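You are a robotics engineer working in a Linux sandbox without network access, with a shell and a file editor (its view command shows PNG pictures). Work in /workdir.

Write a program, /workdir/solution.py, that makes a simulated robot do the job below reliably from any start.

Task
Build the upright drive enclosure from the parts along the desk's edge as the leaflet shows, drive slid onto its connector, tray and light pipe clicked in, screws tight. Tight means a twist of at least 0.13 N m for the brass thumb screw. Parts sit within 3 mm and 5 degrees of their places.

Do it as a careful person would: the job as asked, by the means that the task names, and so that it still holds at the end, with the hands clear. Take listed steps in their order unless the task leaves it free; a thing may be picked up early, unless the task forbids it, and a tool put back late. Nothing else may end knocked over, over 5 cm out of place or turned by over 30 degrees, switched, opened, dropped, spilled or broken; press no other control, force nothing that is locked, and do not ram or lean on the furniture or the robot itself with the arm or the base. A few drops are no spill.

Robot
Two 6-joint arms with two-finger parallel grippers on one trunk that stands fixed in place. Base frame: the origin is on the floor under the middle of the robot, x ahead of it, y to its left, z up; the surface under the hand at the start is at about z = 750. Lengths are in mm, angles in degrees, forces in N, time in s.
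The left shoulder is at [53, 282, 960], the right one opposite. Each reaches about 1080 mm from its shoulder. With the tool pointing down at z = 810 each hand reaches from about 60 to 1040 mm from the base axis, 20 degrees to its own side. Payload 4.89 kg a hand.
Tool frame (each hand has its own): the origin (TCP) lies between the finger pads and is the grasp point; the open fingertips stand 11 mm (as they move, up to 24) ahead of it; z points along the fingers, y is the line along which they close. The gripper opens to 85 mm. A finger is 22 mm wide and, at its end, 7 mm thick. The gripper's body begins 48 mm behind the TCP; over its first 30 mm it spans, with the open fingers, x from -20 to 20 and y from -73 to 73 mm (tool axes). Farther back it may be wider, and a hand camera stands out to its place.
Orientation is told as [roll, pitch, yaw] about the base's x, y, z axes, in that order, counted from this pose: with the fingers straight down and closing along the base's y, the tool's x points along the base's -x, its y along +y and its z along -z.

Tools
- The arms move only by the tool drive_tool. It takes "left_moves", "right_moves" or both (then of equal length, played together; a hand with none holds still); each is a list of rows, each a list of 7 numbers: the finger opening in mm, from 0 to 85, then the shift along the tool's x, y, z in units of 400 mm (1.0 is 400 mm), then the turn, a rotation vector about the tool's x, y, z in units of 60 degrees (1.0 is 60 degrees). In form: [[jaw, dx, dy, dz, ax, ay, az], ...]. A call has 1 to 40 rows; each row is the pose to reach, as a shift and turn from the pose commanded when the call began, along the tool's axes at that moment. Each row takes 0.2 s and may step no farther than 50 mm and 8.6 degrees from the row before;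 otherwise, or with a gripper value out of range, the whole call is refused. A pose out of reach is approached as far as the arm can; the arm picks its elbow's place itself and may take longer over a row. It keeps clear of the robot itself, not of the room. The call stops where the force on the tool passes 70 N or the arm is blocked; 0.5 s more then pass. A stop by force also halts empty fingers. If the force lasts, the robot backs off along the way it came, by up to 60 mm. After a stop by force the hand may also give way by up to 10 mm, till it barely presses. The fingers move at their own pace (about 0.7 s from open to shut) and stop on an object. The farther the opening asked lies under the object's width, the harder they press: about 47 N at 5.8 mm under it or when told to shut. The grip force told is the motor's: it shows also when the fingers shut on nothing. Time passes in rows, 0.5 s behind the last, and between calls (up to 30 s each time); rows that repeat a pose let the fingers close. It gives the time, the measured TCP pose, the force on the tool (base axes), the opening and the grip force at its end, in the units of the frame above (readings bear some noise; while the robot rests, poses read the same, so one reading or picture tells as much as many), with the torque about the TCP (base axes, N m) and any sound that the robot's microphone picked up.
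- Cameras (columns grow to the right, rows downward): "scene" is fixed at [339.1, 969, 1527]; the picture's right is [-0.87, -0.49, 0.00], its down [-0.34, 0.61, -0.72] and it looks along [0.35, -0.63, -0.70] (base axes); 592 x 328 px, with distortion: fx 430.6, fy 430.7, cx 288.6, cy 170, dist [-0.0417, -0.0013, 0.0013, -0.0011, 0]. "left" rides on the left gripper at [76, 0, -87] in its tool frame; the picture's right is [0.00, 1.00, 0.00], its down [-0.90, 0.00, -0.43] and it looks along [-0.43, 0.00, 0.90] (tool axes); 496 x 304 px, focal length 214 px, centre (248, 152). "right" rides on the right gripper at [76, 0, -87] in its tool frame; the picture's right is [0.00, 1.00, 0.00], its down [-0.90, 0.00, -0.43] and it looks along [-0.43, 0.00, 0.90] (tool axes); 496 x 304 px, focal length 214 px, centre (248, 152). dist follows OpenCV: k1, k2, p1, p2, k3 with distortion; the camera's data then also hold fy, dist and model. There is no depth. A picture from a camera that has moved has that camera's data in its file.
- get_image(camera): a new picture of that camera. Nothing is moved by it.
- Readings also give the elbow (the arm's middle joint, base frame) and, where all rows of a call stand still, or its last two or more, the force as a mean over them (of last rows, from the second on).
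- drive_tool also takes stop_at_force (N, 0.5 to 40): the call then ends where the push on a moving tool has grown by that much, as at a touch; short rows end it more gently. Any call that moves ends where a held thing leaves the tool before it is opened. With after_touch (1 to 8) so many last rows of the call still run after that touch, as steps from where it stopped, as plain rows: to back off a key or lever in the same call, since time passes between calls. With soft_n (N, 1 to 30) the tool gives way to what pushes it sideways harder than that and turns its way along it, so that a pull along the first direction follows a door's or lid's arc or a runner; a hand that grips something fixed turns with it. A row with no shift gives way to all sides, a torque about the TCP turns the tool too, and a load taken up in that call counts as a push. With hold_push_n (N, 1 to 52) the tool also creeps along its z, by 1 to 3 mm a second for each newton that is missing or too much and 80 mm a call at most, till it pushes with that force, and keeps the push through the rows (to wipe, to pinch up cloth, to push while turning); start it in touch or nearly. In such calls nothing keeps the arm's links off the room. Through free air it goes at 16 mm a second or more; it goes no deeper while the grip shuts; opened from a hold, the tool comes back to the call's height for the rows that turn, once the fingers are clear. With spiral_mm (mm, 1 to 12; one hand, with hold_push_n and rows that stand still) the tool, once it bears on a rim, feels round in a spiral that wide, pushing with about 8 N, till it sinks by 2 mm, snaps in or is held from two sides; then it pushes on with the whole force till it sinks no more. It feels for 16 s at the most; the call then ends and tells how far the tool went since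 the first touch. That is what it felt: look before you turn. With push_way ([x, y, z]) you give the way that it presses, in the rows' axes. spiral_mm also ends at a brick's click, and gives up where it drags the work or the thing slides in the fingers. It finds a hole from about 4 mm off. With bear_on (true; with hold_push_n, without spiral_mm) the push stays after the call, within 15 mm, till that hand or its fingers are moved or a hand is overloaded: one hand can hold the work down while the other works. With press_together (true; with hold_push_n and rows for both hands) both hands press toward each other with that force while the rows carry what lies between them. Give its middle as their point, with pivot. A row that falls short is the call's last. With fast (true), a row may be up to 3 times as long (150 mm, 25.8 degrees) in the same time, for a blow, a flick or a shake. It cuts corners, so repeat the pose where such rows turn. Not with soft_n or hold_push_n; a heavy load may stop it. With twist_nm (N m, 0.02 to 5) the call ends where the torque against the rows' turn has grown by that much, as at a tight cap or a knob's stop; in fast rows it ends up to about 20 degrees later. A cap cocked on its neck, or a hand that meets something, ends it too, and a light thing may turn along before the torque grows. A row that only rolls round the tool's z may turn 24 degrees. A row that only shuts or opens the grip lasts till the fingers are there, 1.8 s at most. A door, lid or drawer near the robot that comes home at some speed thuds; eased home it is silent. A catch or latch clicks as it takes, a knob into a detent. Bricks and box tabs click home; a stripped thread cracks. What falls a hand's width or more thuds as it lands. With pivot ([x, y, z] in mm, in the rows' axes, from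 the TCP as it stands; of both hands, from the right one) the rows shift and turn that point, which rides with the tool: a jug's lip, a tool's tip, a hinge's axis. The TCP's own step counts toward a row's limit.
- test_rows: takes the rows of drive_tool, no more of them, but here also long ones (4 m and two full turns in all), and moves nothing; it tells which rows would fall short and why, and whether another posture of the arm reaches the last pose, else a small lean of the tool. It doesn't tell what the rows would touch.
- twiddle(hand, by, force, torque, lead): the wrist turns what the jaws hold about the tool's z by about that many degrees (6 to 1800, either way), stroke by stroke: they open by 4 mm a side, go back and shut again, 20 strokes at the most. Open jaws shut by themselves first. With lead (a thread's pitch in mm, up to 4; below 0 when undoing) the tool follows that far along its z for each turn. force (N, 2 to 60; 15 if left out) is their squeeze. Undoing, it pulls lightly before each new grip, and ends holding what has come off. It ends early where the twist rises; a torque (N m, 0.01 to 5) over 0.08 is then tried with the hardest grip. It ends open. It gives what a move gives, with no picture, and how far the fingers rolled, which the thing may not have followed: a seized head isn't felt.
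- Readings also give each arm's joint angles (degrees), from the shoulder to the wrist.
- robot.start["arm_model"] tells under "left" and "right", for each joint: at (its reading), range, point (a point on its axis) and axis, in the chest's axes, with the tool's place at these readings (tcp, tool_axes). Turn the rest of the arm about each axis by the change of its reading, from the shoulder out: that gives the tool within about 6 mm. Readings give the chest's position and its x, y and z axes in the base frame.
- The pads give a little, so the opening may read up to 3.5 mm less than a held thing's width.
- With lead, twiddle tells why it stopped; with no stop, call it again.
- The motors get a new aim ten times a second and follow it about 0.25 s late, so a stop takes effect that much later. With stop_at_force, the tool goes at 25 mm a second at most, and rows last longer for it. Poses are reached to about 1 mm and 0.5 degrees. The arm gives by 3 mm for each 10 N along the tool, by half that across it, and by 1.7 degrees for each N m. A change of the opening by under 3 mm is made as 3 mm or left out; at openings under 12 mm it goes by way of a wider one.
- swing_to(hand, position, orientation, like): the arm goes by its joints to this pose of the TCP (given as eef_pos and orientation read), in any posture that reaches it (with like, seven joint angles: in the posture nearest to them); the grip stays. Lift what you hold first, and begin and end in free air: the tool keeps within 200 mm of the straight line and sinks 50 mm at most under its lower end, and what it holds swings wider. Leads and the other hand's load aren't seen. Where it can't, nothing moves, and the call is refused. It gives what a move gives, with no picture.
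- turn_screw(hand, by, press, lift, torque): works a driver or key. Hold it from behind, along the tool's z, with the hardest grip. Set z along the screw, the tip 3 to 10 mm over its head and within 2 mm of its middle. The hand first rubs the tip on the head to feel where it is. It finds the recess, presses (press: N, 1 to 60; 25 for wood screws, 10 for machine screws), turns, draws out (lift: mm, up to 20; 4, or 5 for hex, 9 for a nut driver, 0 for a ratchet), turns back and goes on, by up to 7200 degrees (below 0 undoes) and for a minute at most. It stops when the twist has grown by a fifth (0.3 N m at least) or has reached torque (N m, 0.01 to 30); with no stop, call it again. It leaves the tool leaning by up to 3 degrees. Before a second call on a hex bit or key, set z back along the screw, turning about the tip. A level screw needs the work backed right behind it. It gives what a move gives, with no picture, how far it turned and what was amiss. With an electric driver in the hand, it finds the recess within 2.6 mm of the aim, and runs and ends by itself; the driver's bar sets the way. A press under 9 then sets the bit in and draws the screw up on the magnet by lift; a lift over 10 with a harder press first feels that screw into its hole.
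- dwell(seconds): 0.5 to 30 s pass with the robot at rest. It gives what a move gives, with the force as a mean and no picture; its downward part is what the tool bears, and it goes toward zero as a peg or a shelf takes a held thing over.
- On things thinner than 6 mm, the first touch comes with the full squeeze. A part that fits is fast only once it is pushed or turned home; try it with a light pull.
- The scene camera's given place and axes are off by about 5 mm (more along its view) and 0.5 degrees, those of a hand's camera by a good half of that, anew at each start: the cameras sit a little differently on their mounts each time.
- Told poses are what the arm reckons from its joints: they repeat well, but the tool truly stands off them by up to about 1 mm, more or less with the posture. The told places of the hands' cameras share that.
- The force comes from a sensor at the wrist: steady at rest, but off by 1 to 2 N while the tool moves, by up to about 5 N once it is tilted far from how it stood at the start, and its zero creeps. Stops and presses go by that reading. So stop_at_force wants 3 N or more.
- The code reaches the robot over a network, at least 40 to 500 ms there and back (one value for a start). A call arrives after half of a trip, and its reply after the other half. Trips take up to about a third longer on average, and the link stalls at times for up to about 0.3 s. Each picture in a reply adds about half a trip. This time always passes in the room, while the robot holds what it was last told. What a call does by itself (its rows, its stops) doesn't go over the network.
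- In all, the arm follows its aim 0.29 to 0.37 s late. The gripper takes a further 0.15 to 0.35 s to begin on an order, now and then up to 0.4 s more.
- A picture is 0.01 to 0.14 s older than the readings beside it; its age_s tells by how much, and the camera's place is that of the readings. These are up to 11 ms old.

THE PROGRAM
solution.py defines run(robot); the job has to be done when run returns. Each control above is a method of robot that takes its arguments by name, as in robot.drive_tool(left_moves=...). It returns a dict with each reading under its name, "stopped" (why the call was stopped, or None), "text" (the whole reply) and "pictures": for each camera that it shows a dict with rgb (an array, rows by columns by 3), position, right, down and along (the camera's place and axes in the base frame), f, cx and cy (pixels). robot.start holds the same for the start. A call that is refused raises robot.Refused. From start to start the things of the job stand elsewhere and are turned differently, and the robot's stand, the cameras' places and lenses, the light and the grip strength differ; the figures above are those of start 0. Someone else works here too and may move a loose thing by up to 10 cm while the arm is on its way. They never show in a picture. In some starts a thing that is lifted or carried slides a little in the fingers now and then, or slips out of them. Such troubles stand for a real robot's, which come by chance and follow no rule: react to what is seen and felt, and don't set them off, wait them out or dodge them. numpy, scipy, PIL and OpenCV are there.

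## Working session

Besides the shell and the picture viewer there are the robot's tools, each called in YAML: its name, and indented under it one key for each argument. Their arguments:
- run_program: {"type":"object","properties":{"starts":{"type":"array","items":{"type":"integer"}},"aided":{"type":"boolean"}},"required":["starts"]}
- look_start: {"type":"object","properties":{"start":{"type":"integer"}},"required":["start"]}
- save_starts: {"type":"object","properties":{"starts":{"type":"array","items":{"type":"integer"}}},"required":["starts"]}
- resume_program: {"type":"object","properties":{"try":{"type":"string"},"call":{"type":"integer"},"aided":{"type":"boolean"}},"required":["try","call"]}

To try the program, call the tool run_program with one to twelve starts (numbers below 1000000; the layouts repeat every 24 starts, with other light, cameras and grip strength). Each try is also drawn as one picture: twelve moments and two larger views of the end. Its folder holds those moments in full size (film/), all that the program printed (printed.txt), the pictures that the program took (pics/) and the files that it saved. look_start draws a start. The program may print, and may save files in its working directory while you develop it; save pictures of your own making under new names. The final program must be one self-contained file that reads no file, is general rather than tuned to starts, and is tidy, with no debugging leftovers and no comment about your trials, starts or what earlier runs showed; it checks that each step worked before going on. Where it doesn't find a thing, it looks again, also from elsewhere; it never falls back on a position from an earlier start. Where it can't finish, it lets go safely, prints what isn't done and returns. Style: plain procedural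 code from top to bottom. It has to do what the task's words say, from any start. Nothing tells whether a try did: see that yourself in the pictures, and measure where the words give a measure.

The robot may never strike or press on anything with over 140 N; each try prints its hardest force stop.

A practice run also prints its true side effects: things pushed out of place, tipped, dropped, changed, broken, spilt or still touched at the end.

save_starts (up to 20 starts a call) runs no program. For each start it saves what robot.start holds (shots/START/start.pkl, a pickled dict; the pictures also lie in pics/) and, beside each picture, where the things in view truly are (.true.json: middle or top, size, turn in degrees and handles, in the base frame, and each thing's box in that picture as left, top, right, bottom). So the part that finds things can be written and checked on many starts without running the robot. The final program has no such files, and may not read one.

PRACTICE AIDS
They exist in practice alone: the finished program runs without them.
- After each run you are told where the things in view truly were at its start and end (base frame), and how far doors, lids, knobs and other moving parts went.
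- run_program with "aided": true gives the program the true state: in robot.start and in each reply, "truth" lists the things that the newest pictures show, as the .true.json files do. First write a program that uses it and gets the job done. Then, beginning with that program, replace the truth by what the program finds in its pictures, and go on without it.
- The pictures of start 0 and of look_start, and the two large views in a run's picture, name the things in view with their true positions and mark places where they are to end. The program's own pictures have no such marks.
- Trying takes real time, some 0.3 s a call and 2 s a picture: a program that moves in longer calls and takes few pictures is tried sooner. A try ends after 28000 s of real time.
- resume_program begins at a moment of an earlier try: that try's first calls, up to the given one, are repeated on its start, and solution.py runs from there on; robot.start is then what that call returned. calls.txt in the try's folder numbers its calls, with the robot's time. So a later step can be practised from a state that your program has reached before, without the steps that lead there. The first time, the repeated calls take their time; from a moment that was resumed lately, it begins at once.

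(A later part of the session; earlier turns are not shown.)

```bash
cd /workdir && cat dev/src/60_plan.py
```

```text
# ---------------------------------------------------------------- the steps, and the ways to grip

def make_step(kind, base, seat, entry, drop=0):
    """A part's seat on an earlier part, how far above it the part is lined up, and from how high it is let drop."""
    return SimpleNamespace(kind=kind, base=base, seat=seat, entry=entry, drop=drop)


STEPS = [make_step('stand', None, UPRIGHT, 20),
         make_step('tray', 'stand', shift(z=11), 14),
         *(make_step('pad', 'tray', shift(x, 0, 4), 28, 18) for x in (POCKETS[0] + 0.3, POCKETS[2] - 0.3, POCKETS[1])),
         make_step('board', 'tray', shift(71.7, 0, 8), 27),
         make_step('drive', 'tray', shift(-19, 0, 14), 118),
         make_step('wedge', 'tray', shift(-88.8, 0, 8), 123, 31),
         make_step('rail', 'drive', shift(-5.75, 6.6, 101.6), 10),
         make_step('sleeve', 'tray', shift(z=8), 124),
         *(make_step('screw', 'sleeve', shift(x, 0, 120), 17) for x in SCREW_HOLES),
         make_step('pipe', 'sleeve', shift(PIPE_HOLE, 0, 120), 20, 7.5)]
ORDER = [step.kind for step in STEPS]
DRIVE_TRAVEL = 9.5
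SLACK, APPROACH, LIFT = 12, 45, 35


def pinches(points, width, depth, leans, faces=(UPRIGHT,), symmetry=360, fits=True):
    """Grips of either hand round the points, the handiest first.

    The fingertips reach `depth` beyond the point. A face turns z toward the hand and y along the jaws, and the hand
    leans about y. The part looks the same after each turn by `symmetry`. `fits` marks grips that can seat it.
    """
    grips = []
    for (rank, point), face, lean, flip, side in itertools.product(enumerate(points), faces, leans, (0, 180), SIDES):
        sine, cosine = abs(np.sin(np.radians(lean))), np.cos(np.radians(lean))
        edge = min(11, depth / (2 * sine + 1e-9))
        offset = shift(np.sign(lean) * (edge - 11), 0, (depth - edge * sine) / cosine - fingertip(width))
        grips.append(SimpleNamespace(side=side, pose=shift(*point) @ face @ turn(y=-lean) @ DOWN @ offset @ turn(z=flip),
                                     width=width, symmetry=symmetry, fits=fits, spot=None,
                                     cost=abs(lean) / 12 + (rank + 1) // 2))
    return sorted(grips, key=cost_of)


def cost_of(choice):
    return choice.cost


def fan(most, stride):
    return range(-most, most + 1, stride)


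FLANKS, ENDS = (turn(x=90), turn(x=-90)), (turn(y=90), turn(y=-90))
GRIPS = {
    'stand': pinches([(np.mean(PEGS), 0, 14)], np.ptp(PEGS) + 9, 3.5, fan(30, 10), [turn(z=90)]),
    'tray': pinches([(8, 0, 18), (-8, 0, 18), (-24, 0, 18)], 34.4, 7, fan(16, 8))
    + pinches([(96, 0, 108)], 34, 14, fan(45, 15), [turn(z=90)], fits=False)
    + pinches([(96, 0, 108)], 34, 14, (-20, -33), [turn(x=way) @ turn(z=way) for way in (90, -90)], fits=False)
    + pinches([(10, 0, 13.3)], 26.7, 8, fan(30, 15), FLANKS, fits=False),
    'pad': pinches([(0, 0, 8)], 24, 2, fan(16, 8), symmetry=90)
    + pinches([(0, 0, 6)], 24, 4.5, fan(45, 15), symmetry=90, fits=False),
    'board': pinches([(-6, 0, 88)], 30, 8, fan(30, 10)),
    'drive': pinches([(0, 0, 86), (-25, 0, 86), (25, 0, 86)], 26, 15, fan(30, 10)),
    'wedge': pinches([(0, 0, 98)], 24, 7, fan(45, 15), symmetry=180),
    'rail': pinches([(0, 0, 6.5), (30, 0, 6.5)], 12, 3.5, fan(45, 15), symmetry=180)
    + pinches([(52, 0, 6.5), (0, 0, 11)], 12, 3.5, [0], symmetry=180, fits=False)
    + pinches([(30, 0, 5)], 10, 4, (0, -45), FLANKS, symmetry=180, fits=False)
    + pinches([(30, 0, 5)], 12, 3.5, (0, -45), [turn(x=180)], symmetry=180, fits=False),
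    'sleeve': pinches([(0, 0, 110), (-40, 0, 110), (40, 0, 110)], 40.5, 12, fan(40, 10))
    + pinches([(-75, 0, 106), (75, 0, 106)], 40.5, 16, fan(40, 20), fits=False),
    'screw': pinches([(0, 0, 7)], 19.3, 5, [0], symmetry=30)
    + pinches([(0, 0, 7)], 19.3, 7, (15, 30), symmetry=30, fits=False)
    + pinches([(0, 0, 7)], 19.3, 8, (0, 35, 55), ENDS[:1], symmetry=30, fits=False),
    'pipe': pinches([(0, 0, 9.5)], 13, 5.3, (35, 45, 55), ENDS[:1], symmetry=30)
    + pinches([(0, 0, 5)], 13, 5.3, fan(25, 25), ENDS[:1], symmetry=30, fits=False),
    'rail holder': pinches([(0, 0, 6), (35, 0, 6), (66, 0, 6)], 24, 4, fan(30, 15), symmetry=180),
    'parts holder': pinches([(0, 0, 12), (30, 0, 12)], 50, 9, fan(30, 15), symmetry=180),
    'drive holder': pinches([(0, 0, 12), (30, 0, 12)], 60, 9, fan(30, 15), symmetry=180),
}
GRIPS = {kind: [grip for grip in grips if gap(hand_bodies(grip.pose, grip.width + SLACK), [(SHAPES[kind], UPRIGHT)]) > 0.9]
         for kind, grips in GRIPS.items()}
PUSH_GRIPS = pinches([(-48, 0, 84)], 26, 16, fan(10, 10))
POST_GRIPS = pinches([(100, 0, 118)], 33.5, 11, (0, -10, -20, -30, -45))
POKES = pinches([(0, 0, 0)], 0, 0, fan(20, 10), symmetry=30)
NUDGES = pinches([(0, 0, 6)], 0, 6, fan(24, 8))


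def part(kind):
    return next(thing for thing in state.things if thing.kind == kind)


def placed(step):
    return next((thing for thing in state.things if thing.step is step), None)


def joined(thing):
    """The things that move as one with this thing."""
    return [each for each in state.things if each is thing or (thing.step and each.step)]


def loose(*kinds):
    """The things of these kinds, or else all parts, that are not built in yet."""
    return [thing for thing in state.things if thing.kind in (kinds or ORDER) and not thing.step]


def seat_of(step):
    """Where the step's part belongs in the base frame."""
    if not step.base:
        return state.site
    below = next(each for each in STEPS if each.kind == step.base)
    return (part(step.base).pose if placed(below) else seat_of(below)) @ step.seat


# ---------------------------------------------------------------- planning

CELL, CORNER, CELLS = 4, np.array([500, -700]), (125, 275)
FRINGE = make_shape(box((-300, 0), 2000, (-9, -5)), box((315, 600), 2000, (-9, -5)), box(1200, (-900, -680), (-9, -5)),
                    spacing=500)


def effort(grip, at, rise, obstacles):
    """How awkward it is for the hand to come to that pose and to rise from it; infinite where it cannot."""
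    poses = at, at @ shift(z=-APPROACH), shift(z=rise) @ at
    strain, room = 0, np.inf
    for pose in poses[::-1]:
        angles = joints(grip.side, pose, state.spare)
        if angles is None:
            return np.inf
        strain = max(strain, (25 / leeway(angles)).sum())
    for pose in poses:
        room = min(room, arm_gap(grip.side, pose, grip.width and grip.width + SLACK, obstacles))
        if room < 0.4:
            return np.inf
    return strain + 12 / (room + 1) + sum(6 * (norm(step_of(inv(at) @ failed)) < 7) for failed in state.shunned)


def holds(grips, pose, obstacles, rise=LIFT):
    """Those of the grips that a hand can have on a part at the pose, each with the tool's pose there and its cost."""
    for grip in grips:
        ways = [pose @ turn(z=yaw) @ grip.pose for yaw in range(0, 360, grip.symmetry)]
        efforts = [effort(grip, at, rise, obstacles) for at in ways]
        if min(efforts) < np.inf:
            yield SimpleNamespace(**{**vars(grip), 'cost': grip.cost + min(efforts), 'at': ways[np.argmin(efforts)]})


def best(choices):
    return min(choices, key=cost_of, default=None)


def push_holds(drive_pose, tray_pose, obstacles):
    """Pairs of holds with which one hand pushes the drive while the other steadies the tray."""
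    for pusher in holds(PUSH_GRIPS, drive_pose, obstacles, 0):
        arm = arm_bodies(pusher.side, shift(*DRIVE_TRAVEL * tray_pose[:3, 0]) @ pusher.at, 40)
        for helper in holds([grip for grip in POST_GRIPS if grip.side != pusher.side], tray_pose, obstacles + arm, 0):
            if arm_gap(helper.side, helper.at, 45, arm) > 11:
                yield SimpleNamespace(pusher=pusher, helper=helper, cost=pusher.cost + helper.cost)


def seat_holds(grips, step, obstacles):
    """Those of the grips with which the step can be done."""
    pose, leaflet = shift(z=step.drop) @ seat_of(step), [body(part('leaflet'))]
    for hold in holds((grip for grip in grips if grip.fits), pose, obstacles, step.entry - step.drop + 8):
        if step.kind == 'drive' and not any(push_holds(pose, pose @ inv(step.seat), leaflet)):
            return
        if step.kind == 'screw' and gap([(PALM, hold.at @ turn(z=roll)) for roll in range(0, 360, 30)], leaflet) < 10:
            continue
        yield hold


def footprint(bodies, corner, cells):
    image = np.zeros(cells, np.uint8)
    for shape, pose in bodies:
        for solid in shape.solids:
            outline = ((carry(pose, solid)[:, :2] - corner)[:, ::-1] / CELL).round().astype(np.int32)
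            cv2.fillConvexPoly(image, cv2.convexHull(outline), 1)
    return image


def clearances(bodies, others):
    """For each cell of the desk: how far the bodies, shifted there from the origin, stay from the others."""
    room = CELL * cv2.distanceTransform(1 - footprint(others, CORNER, CELLS), cv2.DIST_L2, 5).clip(0, 100)
    return cv2.erode(room, footprint(bodies, -35 * CELL, (71, 71)))


def cheapest_cells(costs, block):
    """The cost and place of the cheapest cell in each block of the desk that has one."""
    for first in itertools.product(*(range(0, count, block) for count in CELLS)):
        patch = costs[first[0]:first[0] + block, first[1]:first[1] + block]
        if patch.min() < np.inf:
            yield patch.min(), *CORNER + CELL * np.add(first, np.unravel_index(patch.argmin(), patch.shape))


def distances_from(point):
    return norm(CORNER + CELL * np.indices(CELLS).transpose(1, 2, 0) - point[:2], axis=2)


def envelope(site):
    """The room that the finished enclosure takes up."""
    return [(SHAPES['stand'], site), (SHAPES['sleeve'], site @ shift(z=18))]


def free_spots(thing, obstacles):
    """Poses in which the thing can be put down for a while, the handiest first. Holders only shift a little."""
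    shape, spots = SHAPES[thing.kind], []
    others, remoteness = [*obstacles, (FRINGE, shift(state.front))], distances_from((state.front + 80, 0)) / 100
    rests = [(turn(z=yaw) @ rest, odds) for rest, odds in RESTS.get(thing.kind, [(UPRIGHT, 1)])
             for yaw in range(0, GRIPS[thing.kind][0].symmetry if abs(rest[2, 2]) > 0.9 else 360, 30)]
    if 'holder' in thing.kind:
        rests = [(turn(*turn_of(thing.pose)), 1)]
        remoteness = np.where(distances_from(state.homes[thing.kind]) < 32, 0, np.inf)
    for rest, odds in rests:
        pose = resting(thing.kind, rest)
        room, top = clearances([(shape, pose)], others), carry(pose, shape.corners)[:, 2].max() - DESK
        costs = np.where(room > 9, remoteness + (150 + 3 * top) / room.clip(1, 60 + top / 2) + 10 / odds, np.inf)
        spots += [SimpleNamespace(cost=cost, pose=shift(x, y) @ pose) for cost, x, y in sorted(cheapest_cells(costs, 25))[:12]]
    return sorted(spots, key=cost_of)


def relay(thing, starts, ends, reserved):
    """A hold that brings the thing to a spot from which it is nearer to being gripped in one of the `ends`."""
    obstacles = on_desk(thing) + envelope(state.site) * (thing.kind != 'stand')
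    spots = [spot for spot in free_spots(thing, obstacles) if gap([(SHAPES[thing.kind], spot.pose)], reserved) > 10]
    for _ in range(3):
        useful, options = [], []
        for spot in spots:
            if len(options) < 8 and any(holds(ends, spot.pose, obstacles)):
                useful.append(spot.pose)
                if hold := best(holds(starts, spot.pose, obstacles)):
                    hold.spot = spot.pose
                    hold.cost += spot.cost + best(holds(ends, spot.pose, obstacles)).cost
                    options.append(hold)
        if options:
            return best(options)
        ends = [grip for grip in GRIPS[thing.kind] if any(any(holds([grip], pose, obstacles)) for pose in useful)]
    return None


def plan(thing, step=None, reserved=()):
    """The next move toward the step: a thing and a hold on it, which has a spot unless it seats the thing.

    Without a step, the thing is to leave the reserved room. Where neighbours are in the hand's way, the move takes
    one of them away instead.
    """
    grips, shape = GRIPS[thing.kind], SHAPES[thing.kind]
    places = [body(thing)] + ([(shape, seat_of(step))] if step else [])
    neighbours = sorted((each for each in loose(*GRIPS) if each is not thing), key=lambda each: gap(
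        [body(each)], places, 150) - carry(each.pose, SHAPES[each.kind].middle)[2] + 25 * ('holder' in each.kind))
    for count in range(6):
        obstacles = on_desk(thing, *neighbours[:count])
        on_top = [body(each) for each in neighbours[count:] if 'holder' not in each.kind]
        starts = list(holds(grips, thing.pose, obstacles)) if gap([(shape, shift(z=8) @ thing.pose)], on_top) > -1 else []
        hold = step and best(seat_holds(starts, step, obstacles))
        if starts and not hold:
            ends = seat_holds(grips, step, obstacles) if step else (grip for grip in grips if grip.fits)
            hold = relay(thing, starts, list(ends), reserved)
        if hold and not count:
            return thing, hold
        if hold and len(reserved) < 40:
            hands = [hand_bodies(at @ shift(z=-back), hold.width + SLACK)
                     for at in (hold.at, best(holds([hold], thing.pose, obstacles)).at) for back in (0, APPROACH)]
            return plan(neighbours[count - 1], None, sum(hands, list(reserved)))
    raise Setback(f'there is no way to handle the {thing.kind}')


def in_the_way():
    """The loose parts that lie on the building site, or that the enclosure would put out of the hands' reach."""
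    taken, fixed = envelope(state.site), on_desk(*loose())
    return [thing for thing in loose() if thing.kind != 'stand' and (
        gap([body(thing)], taken[:1 if thing.kind == 'tray' else 2]) < 5
        or thing.kind != 'tray' and gap([body(thing)], taken, 110) < 110
        and not any(holds(GRIPS[thing.kind], thing.pose, taken + fixed)) and any(holds(GRIPS[thing.kind], thing.pose, fixed)))]


def site_cost(starts):
    """How much work it is to build at the site; infinite where a step cannot be done there."""
    if (gap(envelope(state.site), on_desk(*loose())) < 4
            or not all(any(seat_holds(GRIPS[step.kind], step, [])) for step in reversed(STEPS))):
        return np.inf
    moved = in_the_way()
    total = sum(3 + SHAPES[thing.kind].radius / 25 for thing in moved) + max(0, state.front + 100 - state.site[0, 3]) / 12
    gone = []
    for step in STEPS:
        thing = next(each for each in loose(step.kind) if not any(each is one for one in gone))
        gone.append(thing)
        obstacles = on_desk(*gone, *moved) + [(SHAPES['tray'], seat_of(STEPS[1]))] * (len(gone) > 2)
        direct = best(itertools.islice(seat_holds(starts[id(thing)], step, obstacles), 3))
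        hold = direct or best(itertools.islice(seat_holds(GRIPS[step.kind], step, obstacles), 3))
        if not hold:
            return np.inf
        total += hold.cost / 4 + (0 if direct else 4 + SHAPES[thing.kind].radius / 25)
    return total


def choose_site():
    """Picks the place for the stand at which both arms can do all steps with the least shifting of other parts."""
    stand = part('stand')
    fixed = [*on_desk(*loose()), (FRINGE, shift(state.front + 6))]
    stretch = sum((distances_from(SHOULDER * (1, sign, 1)) - 860).clip(0) / 12 for sign in SIDES.values())
    sites = []
    for yaw in range(0, 180, 15):
        taken = envelope(turn(z=yaw))
        costs = np.where((clearances(taken, fixed) > 3) & (stretch < 11), stretch + abs(yaw - 90) / 30, np.inf)
        for thing in loose():
            if thing is not stand:
                costs += (3 + SHAPES[thing.kind].radius / 25) * (clearances(taken, [body(thing)]) < 9)
        sites += [(*cell, yaw + flip) for cell in cheapest_cells(costs, 8) for flip in (0, 180)]
    starts = {id(thing): sorted(holds(GRIPS[thing.kind], thing.pose, on_desk(thing, *loose(*ORDER[:ORDER.index(thing.kind) + 1]))),
                                key=cost_of) for thing in loose()}
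    options = []
    for state.site in [stand.pose] + [shift(x, y, DESK) @ turn(z=yaw) for _, x, y, yaw in sorted(sites)]:
        if (cost := site_cost(starts)) < np.inf:
            options.append(SimpleNamespace(site=state.site, cost=cost - 4 * (state.site is stand.pose)))
        if len(options) == 16:
            break
    if not options:
        raise Setback('there is no room to build')
    state.site = best(options).site
```

```bash
cd /workdir && cat dev/src/70_look.py
```

```text
# ---------------------------------------------------------------- looking

# Places from which the hands overlook the desk: x, y, yaw and lean.
STATIONS = {'left': [(680, 400, 0, 0), (700, 180, 0, 0), (820, 120, 0, 8), (860, 360, 0, 0), (860, 330, 150, 0),
                     (810, 110, 120, 0), (740, 60, 90, 0)],
            'right': [(700, -500, 0, 0), (700, -260, 0, 0), (700, -20, 0, 0), (820, -60, 0, 12), (860, -300, 0, 5),
                      (860, -540, 0, 5), (850, -400, -150, 0), (820, -150, -120, 0)]}
# Large and colourful things come first: what has been found is left out when looking for the rest.
INVENTORY = ['sleeve', 'leaflet', 'tray', 'board', 'rail', 'wedge', 'parts holder', 'stand', 'drive', 'drive holder',
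             'rail holder', 'screw', 'screw', 'pad', 'pad', 'pad', 'pipe']


def middle_of(thing):
    return carry(thing.pose, SHAPES[thing.kind].middle)


def relocate(thing, pose):
    motion = pose @ inv(thing.pose)
    for each in joined(thing):
        each.pose = motion @ each.pose


def overview(attempt):
    """Views of the whole desk, from other places at each attempt. The first ones also calibrate the cameras."""
    views = []
    for side, stations in STATIONS.items():
        seen = []
        for x, y, yaw, lean in stations:
            station = shift(x - 15 * (attempt % 2), y + 25 * SIDES[side] * (attempt % 3), DESK + 310)
            travel(side, station @ turn(z=yaw) @ turn(y=-lean) @ DOWN, 85)
            seen.append(look(side))
        if state.mounts[side] is CAMERA:
            state.mounts[side] = calibrate(seen)
        views += [make_view(view.rgb, view.tool, state.mounts[side], 85, view.f, view.centre) for view in seen]
    return views


def take_stock(views):
    """Keeps the things that are still seen in their places, and searches the desk for all others."""
    state.front = state.front or desk_front(views)
    state.things = [thing for thing in state.things if thing.step or (
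        not thing.missed and refined(thing.kind, thing.pose, views, on_desk(thing))[1] > 0.35)]
    for index, kind in enumerate(INVENTORY):
        if sum(thing.kind == kind for thing in state.things) > INVENTORY[:index].count(kind):
            continue
        if kind == 'drive holder' and state.things[-1].kind == 'drive':
            pose = state.things[-1].pose
        else:
            pose, _ = find(kind, views, ((state.front, -680), (1030, 900) if kind == 'leaflet' else (1010, 480)), on_desk())
        if pose is None:
            raise Setback(f'the {kind} is not to be seen')
        if kind not in ORDER:
            pose = shift(*pose[:2, 3], DESK) @ turn(z=np.degrees(np.arctan2(pose[1, 0], pose[0, 0])))
        state.homes.setdefault(kind, pose[:2, 3])
        state.things.append(SimpleNamespace(kind=kind, pose=pose, hand=None, step=None, missed=False))


def viewpoints(side, thing, point):
    """Two tool poses from which the camera sees the thing well round the point, from different sides."""
    shape, pose = body(thing)
    spots = carry(pose, shape.points[::len(shape.points) // 40 + 1])
    axis, screens, options = np.cross((0, 0, 1), toward_shoulder(side, point)), on_desk(thing), []
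    for height, lean, yaw in itertools.product((60, 100, 150, 210), (0, 15, 30), range(0, 360, 30)):
        at = shift(*point) @ turn(*lean * axis) @ turn(z=yaw) @ DOWN @ shift(z=-height)
        if joints(side, at, 6) is not None:
            view = SimpleNamespace(pose=at @ CAMERA, hand=hand_bodies(at, 85)[:1], **state.lens)
            ray = point - view.pose[:3, 3]
            options.append(SimpleNamespace(at=at, way=unit(ray), worth=in_sight(view, spots, screens).mean() ** 2 / norm(ray)))
    for _ in range(2):
        options.sort(key=lambda option: -option.worth)
        chosen = next((option for option in options if arm_gap(side, option.at, 85, on_desk()) > 11), None)
        if not chosen:
            raise Setback(f'there is no room to look at the {thing.kind}')
        yield chosen.at
        for option in options:
            option.worth *= min(0.7, norm(np.cross(option.way, chosen.way)))


def displacement(bodies, views, frame, spread, screens):
    """Like `fit`, but a large motion is believed only if it fits clearly better than a small one."""
    near, far = (fit(bodies, views, frame, limit, screens) for limit in (np.minimum(spread, 0.4), spread))
    return far if far[1] > near[1] + 0.08 else near


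def refit(thing, guess, views):
    """The thing's pose near the guess, fitted together with all that is joined to it, and how well it fits."""
    shape, group = SHAPES[thing.kind], joined(thing)
    tilt = 0.1 + (thing.kind in TILTING and not thing.step)
    motion, match = displacement([(SHAPES[each.kind], guess @ inv(thing.pose) @ each.pose) for each in group], views,
                                 shift(*carry(guess, shape.middle)), (3, 3, 1, tilt, tilt, 1 + 100 / shape.radius),
                                 on_desk(*group))
    return motion @ guess, match


def track(thing, views):
    """Finds the thing again in close views. It may have been moved; a loose one also turned or tipped over."""
    kind, middle, marker = thing.kind, middle_of(thing), min(joined(thing), key=lambda each: INVENTORY.index(each.kind))
    guesses = [thing.pose]
    if not thing.step and SHAPES[kind].radius < 70:
        guesses += [shift(*middle) @ turn(z=yaw) @ shift(*-middle) @ thing.pose for yaw in range(45, 360, 45)]
    fits = [refit(thing, guess, views) for guess in guesses]
    if not thing.step or fits[0][1] < 0.45:
        found, _ = find(marker.kind, views, (middle[:2] - 110, middle[:2] + 110), on_desk(*joined(thing)),
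                        marker.pose[2, 3] if thing.step else DESK)
        fits += [] if found is None else [refit(thing, found @ inv(marker.pose) @ thing.pose, views)]
    pose, match = max(fits, key=lambda result: result[1] + 0.06 * (result is fits[0]))
    thing.missed = match < 0.35
    if thing.missed:
        raise Setback(f'the {kind} is not where it was')
    relocate(thing, pose if thing.step else right_way_round(kind, pose, views))
    polish(thing, views)


def polish(thing, views):
    relocate(thing, refined(thing.kind, thing.pose, views, on_desk(thing), 0.5, 0.5)[0])


def top_of(thing):
    return np.r_[middle_of(thing)[:2], carry(thing.pose, SHAPES[thing.kind].corners)[:, 2].max()]


def inspect(side, thing, point=None, subject=None):
    """Looks closely at the thing, at a point in its frame or at a subject on it, and corrects its pose."""
    subject = subject or thing
    for _ in range(3):
        before, views = middle_of(thing), []
        for at in viewpoints(side, subject, top_of(subject) if point is None else carry(thing.pose, point)):
            travel(side, at, 85)
            views.append(look(side))
        track(thing, views)
        if norm(middle_of(thing) - before) < 10:
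            return views
    raise Setback(f'the {thing.kind} does not keep still')


def confirm(thing, views, latest):
    """Checks in the latest view that the thing has stayed in its place, and corrects its pose from all views."""
    if len(visible_edges([body(thing)], latest, on_desk(thing))[0]) > 20:
        pose, match = refit(thing, thing.pose, [latest])
        if match < 0.25 or norm((pose - thing.pose)[:3, 3]) > 3.5:
            return False
    polish(thing, [*views, latest])
    return True
```

```bash
cd /workdir && cat dev/src/80_hands.py
```

```text
# ---------------------------------------------------------------- handling parts

# How far a part that has just been placed may be seen from its seat, along x, y and z.
LEEWAYS = {'pad': (25, 6, 7), 'drive': (12, 4, 2.5), 'screw': (4, 4, 8), 'pipe': (4, 4, 8)}


def height(side):
    return tool(side)[2, 3]


def grasp(hold, thing, views):
    """Comes up to the thing, looks once more and shuts the jaws on it. Gives the tool's pose aimed at, or None."""
    side, relative = hold.side, inv(thing.pose) @ hold.at
    travel(side, hold.at @ shift(z=-APPROACH), hold.width + SLACK)
    if not confirm(thing, views, look(side)):
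        return None
    at = thing.pose @ relative
    state.shunned.append(at)
    settle(side, at @ shift(z=-30), at[:3, 3], 0.6)
    feel(side, at, 4)
    if norm((tool(side) - at)[:3, 3]) > 3.5:
        raise Setback(f'the fingers met something on their way to the {thing.kind}')
    settle(side, at, at[:3, 3], 0.45)
    set_jaws(side, 0)
    if abs(opening(side) - hold.width) > 2.5:
        raise Setback(f'the jaws did not shut squarely on the {thing.kind}')
    return state.shunned.pop()


def pick_up(thing, hold):
    """Looks at the thing and lifts it. Tells whether it still lay so that the hold could be had."""
    side, views = hold.side, inspect(hold.side, thing)
    hold = best(holds([hold], thing.pose, on_desk(thing)))
    at = hold and grasp(hold, thing, views)
    if at is None:
        return False
    x, _, z, _, pitch, _ = step_of(inv(tool(side)) @ at)
    thing.hand, thing.grip, thing.in_hand = side, hold, shift(x, 0, z) @ turn(y=pitch) @ inv(hold.pose)
    if move(side, shift(z=LIFT) @ tool(side), 5, stop_at_force=16):
        if gripping(side):
            move(side, at, 3)
            let_go(side)
        raise Setback(f'the {thing.kind} did not come along')
    return True


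def check_grip(thing):
    if opening(thing.hand) < thing.grip.width - 4:
        raise Setback(f'the {thing.kind} has left the hand')


def look_past(thing):
    """Takes a picture with the thing in hand, and follows it if it has slid in the fingers."""
    check_grip(thing)
    side = thing.hand
    view, pads = look(side), tool(side) @ shift(z=fingertip(opening(side)) - 8)
    motion, _ = displacement([body(thing)], [view], pads, (2, 0.2, 2, 0.2, 2, 0.2), on_desk())
    edges = visible_edges([body(thing)], view, on_desk())[0]
    if abs(project(view, carry(motion, edges))[0] - project(view, edges)[0]).max(initial=0) > 2.5:
        thing.pose = motion @ thing.pose
        thing.in_hand = inv(tool(side)) @ thing.pose
    view.hand.append(body(thing))
    return view


def line_up(thing, pose, tolerance=0.2):
    """Brings the held thing to the pose, with most care for its lower end."""
    foot = SHAPES[thing.kind].corners.min(axis=0) * (0, 0, 1)
    settle(thing.hand, pose @ inv(thing.in_hand), carry(pose, foot), tolerance)


def let_go(side):
    if thing := held(side):
        thing.hand = None
    set_jaws(side, min(85, opening(side) + SLACK))
    back = (tool(side) @ shift(z=-way) for way in range(5, APPROACH + 1, 8))
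    drive(side, list(itertools.takewhile(lambda pose: joints(side, pose) is not None, back)))


def put_down(thing, pose):
    """Stands the held thing on the desk."""
    side = thing.hand
    for _ in range(2):
        travel(side, shift(z=25) @ pose @ inv(thing.in_hand))
        look_past(thing)
        line_up(thing, shift(z=15) @ pose, 0.5)
        if feel(side, shift(z=-26) @ tool(side), 2) and thing.pose[2, 3] < pose[2, 3] + 6:
            check_grip(thing)
            thing.pose = pose
            return let_go(side)
    raise Setback(f'the {thing.kind} does not come down on the desk')


def sink(side, level, beyond, within):
    """Lowers the tool to the level, or as far beyond it, and feels round for the way in wherever the part catches."""
    for _ in range(4):
        feel(side, shift(z=level - beyond - height(side)) @ tool(side))
        check_grip(held(side))
        if height(side) < level + within:
            return
        press(side, 10, spiral_mm=3)
        press(side, 1)
        if height(side) < level + within:
            return
    raise Setback(f'the {held(side).kind} does not go in')


def sink_pins(thing, pose, aside, depth):
    """Feels for the surface beside the holes first, then sinks the thing's pins that deep under it."""
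    side = thing.hand
    move(side, shift(*aside) @ pose @ inv(thing.in_hand))
    if not feel(side, shift(z=-14) @ tool(side), 1.5):
        raise Setback(f'the {thing.kind} meets nothing')
    surface = height(side)
    move(side, shift(z=6) @ tool(side))
    line_up(thing, shift(z=thing.pose[2, 3] - pose[2, 3]) @ pose)
    sink(side, surface - depth, 4, 1.3)


def click_home(side, name):
    for push in 15, 30, 45, 52:
        press(side, push)
        if state.clicked:
            break
    press(side, 1)
    if not state.clicked:
        raise Setback(f'the {name} does not click in')


def connect(thing):
    """Slides the drive onto its connector while the other hand steadies the tray by its thick post.

    The connector sits low, so the push comes from the drive's rear and slopes down: that keeps the drive level.
    """
    tray = part('tray')
    pair = best(push_holds(thing.pose, tray.pose, on_desk(thing, tray)))
    if not pair or grasp(pair.helper, tray, []) is None or grasp(pair.pusher, thing, []) is None:
        raise Setback('the hands get no hold to push the drive')
    side, level, anchor = pair.pusher.side, tool(pair.pusher.side), tool(pair.helper.side)
    along, sloping = tray.pose[:3, 0], (tray.pose @ turn(y=15))[:3, 0]
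    for push in 8, 8, 12, 17, 22, 27, 33, 39, 45, 52, 52:
        pitch = turn_of(inv(tool(side)) @ level)[1]
        press(side, push, sloping if push > 8 else along, [tool(side) @ turn(y=pitch * min(1, row / 4)) for row in range(1, 11)])
        if state.clicked:
            break
    for _ in range(2):
        press(side, 1, sloping)
    thing.pose = seat_of(thing.step) @ shift(DRIVE_TRAVEL)
    relocate(tray, shift(*(tool(pair.helper.side) - anchor)[:2, 3]) @ tray.pose)
    let_go(side)
    let_go(pair.helper.side)
    if not state.clicked:
        raise Setback('the drive does not go onto its connector')


def tighten(side):
    """Starts the thread of the gripped screw without letting go, then turns it down stroke by stroke."""
    rolls = (tool(side) @ turn(z=angle) for angle in range(20, 181, 20))
    press(side, 5, poses=list(itertools.takewhile(lambda pose: joints(side, pose, 5) is not None, rolls)), twist_nm=0.5)
    for _ in range(5):
        reason = note(state.robot.twiddle(hand=side, by=1800, torque=0.2, lead=0.8))['stopped']
        if reason:
            break
    let_go(side)
    if 'rose to the torque' not in (reason or ''):
        raise Setback('the screw does not run down and tighten')


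def poke(grips, pose, obstacles):
    """Brings shut fingertips down to the pose, or as near as they get. Gives the hand."""
    hold = best(holds(grips, pose, obstacles))
    if not hold:
        raise Setback('the fingertips have no room')
    travel(hold.side, shift(z=25) @ hold.at, 0)
    settle(hold.side, shift(z=12) @ hold.at, pose[:3, 3], 0.3)
    feel(hold.side, shift(z=-12) @ tool(hold.side), 2)
    return hold.side


def misfit(thing):
    """Looks at a part that has been placed. Gives the shift and turn of its top from where it should be."""
    base, shape = part(thing.step.base), SHAPES[thing.kind]
    views = inspect(thing.grip.side, base, subject=thing)
    frame, tilt, fits = shift(*top_of(thing) - base.pose[:3, 3]) @ base.pose, 100 / shape.radius, []
    for x, z in [(x, 0) for x in fan(18, 6)] if thing.kind == 'pad' else [(0, z) for z in range(0, 31, 5)]:
        guess = frame @ shift(x, 0, z) @ inv(frame)
        motion, match = displacement([(shape, guess @ thing.pose)], views, guess @ frame, (1.5, 0.4, 1.5, tilt, tilt, 1),
                                     on_desk(thing))
        fits.append((match - 0.08 * bool(x or z), motion @ guess))
    match, motion = max(fits, key=lambda result: result[0])
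    error = step_of(inv(frame) @ motion @ frame)
    thing.missed = match < 0.3
    if thing.missed or (abs(error[:3]) > LEEWAYS.get(thing.kind, (4, 4, 2.5))).any():
        thing.pose, thing.step = motion @ thing.pose, None
        raise Setback(f'the {thing.kind} is not in its seat')
    return error


def level_pad(pad):
    """Feels whether the pad is down in its pocket. From the rim it is rubbed round under the fingertips till it drops."""
    angles = np.linspace(0, 4 * np.pi, 39)
    for reach in 5, 6, 8, 10:
        error = misfit(pad)
        seat = seat_of(pad.step)
        side = poke(NUDGES, seat @ shift(error[0], 0, 10), on_desk(pad))
        press(side, 4)
        proud = lowest(hand_bodies(tool(side), 0)) - top_of(pad)[2]
        level = max(proud, error[2] - 0.6) < 0.25 * (reach - 4) and norm(error[3:5]) < reach - 1
        if not level:
            path = np.minimum(1, angles / 7) * [reach * np.cos(angles) - error[0], 3.5 * np.sin(angles), 0 * angles]
            drive(side, [shift(*seat[:3, :3] @ point) @ tool(side) for point in [*path.T, (-error[0], 0, 0)]])
        move(side, shift(z=LIFT) @ tool(side))
        if level:
            return
    raise Setback('the pad does not drop into its pocket')


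def finish(thing):
    """Checks that a part which has been placed sits right, and makes it fast."""
    if thing.kind == 'pad':
        return level_pad(thing)
    error = misfit(thing)
    if thing.kind == 'drive':
        connect(thing)
    elif thing.kind == 'screw':
        hold = best(holds([thing.grip], shift(z=error[2]) @ thing.pose, on_desk(thing)))
        if not hold or grasp(hold, part('sleeve'), []) is None:
            raise Setback('the hand gets no hold on the screw')
        tighten(hold.side)
    elif thing.kind == 'pipe':
        side = poke(POKES, seat_of(thing.step) @ shift(z=11), on_desk(thing))
        click_home(side, thing.kind)
        move(side, shift(z=LIFT) @ tool(side))


def fit_in(thing, step, spin, views):
    """Puts the held thing in its seat, spun about its axis as given. Tells whether it is fast already."""
    side, kind = thing.hand, thing.kind

    def over(rise, along=0):
        return seat_of(step) @ shift(along, 0, rise) @ spin

    travel(side, over(step.entry + 6, -5 * (kind == 'board')) @ inv(thing.in_hand))
    if not confirm(part(step.base), views, look_past(thing)):
        raise Setback(f'the {step.base} has moved')
    state.clicked = False
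    if kind in ('rail', 'screw'):
        sink_pins(thing, over(step.entry), -8 * np.sign(step.seat[0, 3]) * seat_of(step)[:3, 0], 4 if kind == 'rail' else 5.5)
    else:
        line_up(thing, over(step.entry))
        sink(side, height(side) - step.entry + step.drop, 0 if step.drop else 5, 6 if kind == 'tray' else 3)
    if kind == 'tray':
        click_home(side, kind)
    elif kind == 'pad':
        line_up(thing, over(max(step.drop, thing.pose[2, 3] - seat_of(step)[2, 3] + 0.5)))
    thing.hand, thing.pose, thing.step = None, over(0), step
    (tighten if kind == 'screw' else let_go)(side)
    return kind in ('tray', 'screw')


# ---------------------------------------------------------------- the job

ATTEMPTS = 12


def next_move(step):
    """Clears the site first; of like parts, it takes the one that is seated most easily."""
    def toil(thing):
        hold = best(seat_holds(holds(GRIPS[thing.kind], thing.pose, on_desk(thing)), step, on_desk(thing)))
        return hold.cost if hold else 100 + norm((thing.pose - seat_of(step))[:3, 3])

    if step.kind in ('stand', 'tray') and (things := in_the_way()):
        return plan(things[0])
    return plan(min(loose(step.kind), key=toil), step)


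def advance(step):
    """Makes one move toward getting the step done, and tells whether it is done."""
    state.spare = 3
    if placed(step):
        finish(placed(step))
        return True
    state.spare = 6
    thing, hold = next_move(step)
    state.spare = 3
    if hold.spot is not None:
        if pick_up(thing, hold):
            put_down(thing, hold.at @ inv(hold.pose))
        return False
    if step.base:
        views = inspect(hold.side, part(step.base), step.seat[:3, 3])
        hold = best(seat_holds([hold], step, on_desk(thing)))
        return hold and pick_up(thing, hold) and fit_in(
            thing, step, inv(seat_of(step)) @ shift(z=-step.drop) @ hold.at @ inv(hold.pose), views)
    if norm(step_of(inv(state.site) @ thing.pose)) > 4 and pick_up(thing, hold):
        put_down(thing, state.site)
    inspect(hold.side, thing)
    thing.step = step if norm(step_of(inv(state.site) @ thing.pose)) < 4 else None
    return thing.step


def build():
    if state.finished < 2:
        part('stand').step, state.finished, state.spare = None, 0, 11
        choose_site()
    for step in STEPS[state.finished:]:
        if not any(advance(step) for _ in range(12)):
            raise Setback(f'the {step.kind} gets no nearer to its seat')
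        state.finished += 1


def free_hands():
    """Puts down what is still held, and brings both arms to rest."""
    state.spare = 3
    for side in SIDES:
        thing = held(side)
        if thing and opening(side) < thing.grip.width - 4:
            thing.hand, thing.missed, thing.pose = None, True, shift(z=-DESK)
        if not held(side) and state.jaws[side] < 85:
            let_go(side)
    for side in SIDES:
        if thing := held(side):
            hold = relay(thing, [thing.grip], GRIPS[thing.kind], [body(thing)])
            if not hold:
                raise Setback(f'there is no room to put the {thing.kind} down')
            put_down(thing, hold.at @ inv(hold.pose))
    for side in sorted(SIDES, key=height, reverse=True):
        rest(side)


def give_up():
    """Lowers what is still held until it stands on something, and takes the hands away."""
    for side in SIDES:
        if held(side):
            drive(side, straight(tool(side), shift(z=DESK - height(side)) @ tool(side), 4), stop_at_force=6)
            let_go(side)
        drive(side, raised(side, tool(side), DESK + 310))


def run(robot):
    vars(state).update(robot=robot, reading=robot.start, jaws=dict.fromkeys(SIDES, 85), mounts=dict.fromkeys(SIDES, CAMERA),
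                       things=[], homes={}, shunned=[], front=None, clicked=False, finished=0)
    for attempt in range(ATTEMPTS):
        try:
            if attempt:
                free_hands()
            take_stock(overview(attempt))
            build()
            break
        except (Setback, robot.Refused) as trouble:
            print(f'Setback: {trouble}.')
    try:
        free_hands()
    except (Setback, robot.Refused):
        give_up()
    undone = ORDER[state.finished:]
    print(f'Not fitted: {", ".join(undone)}.' if undone else 'The enclosure is built.')
```

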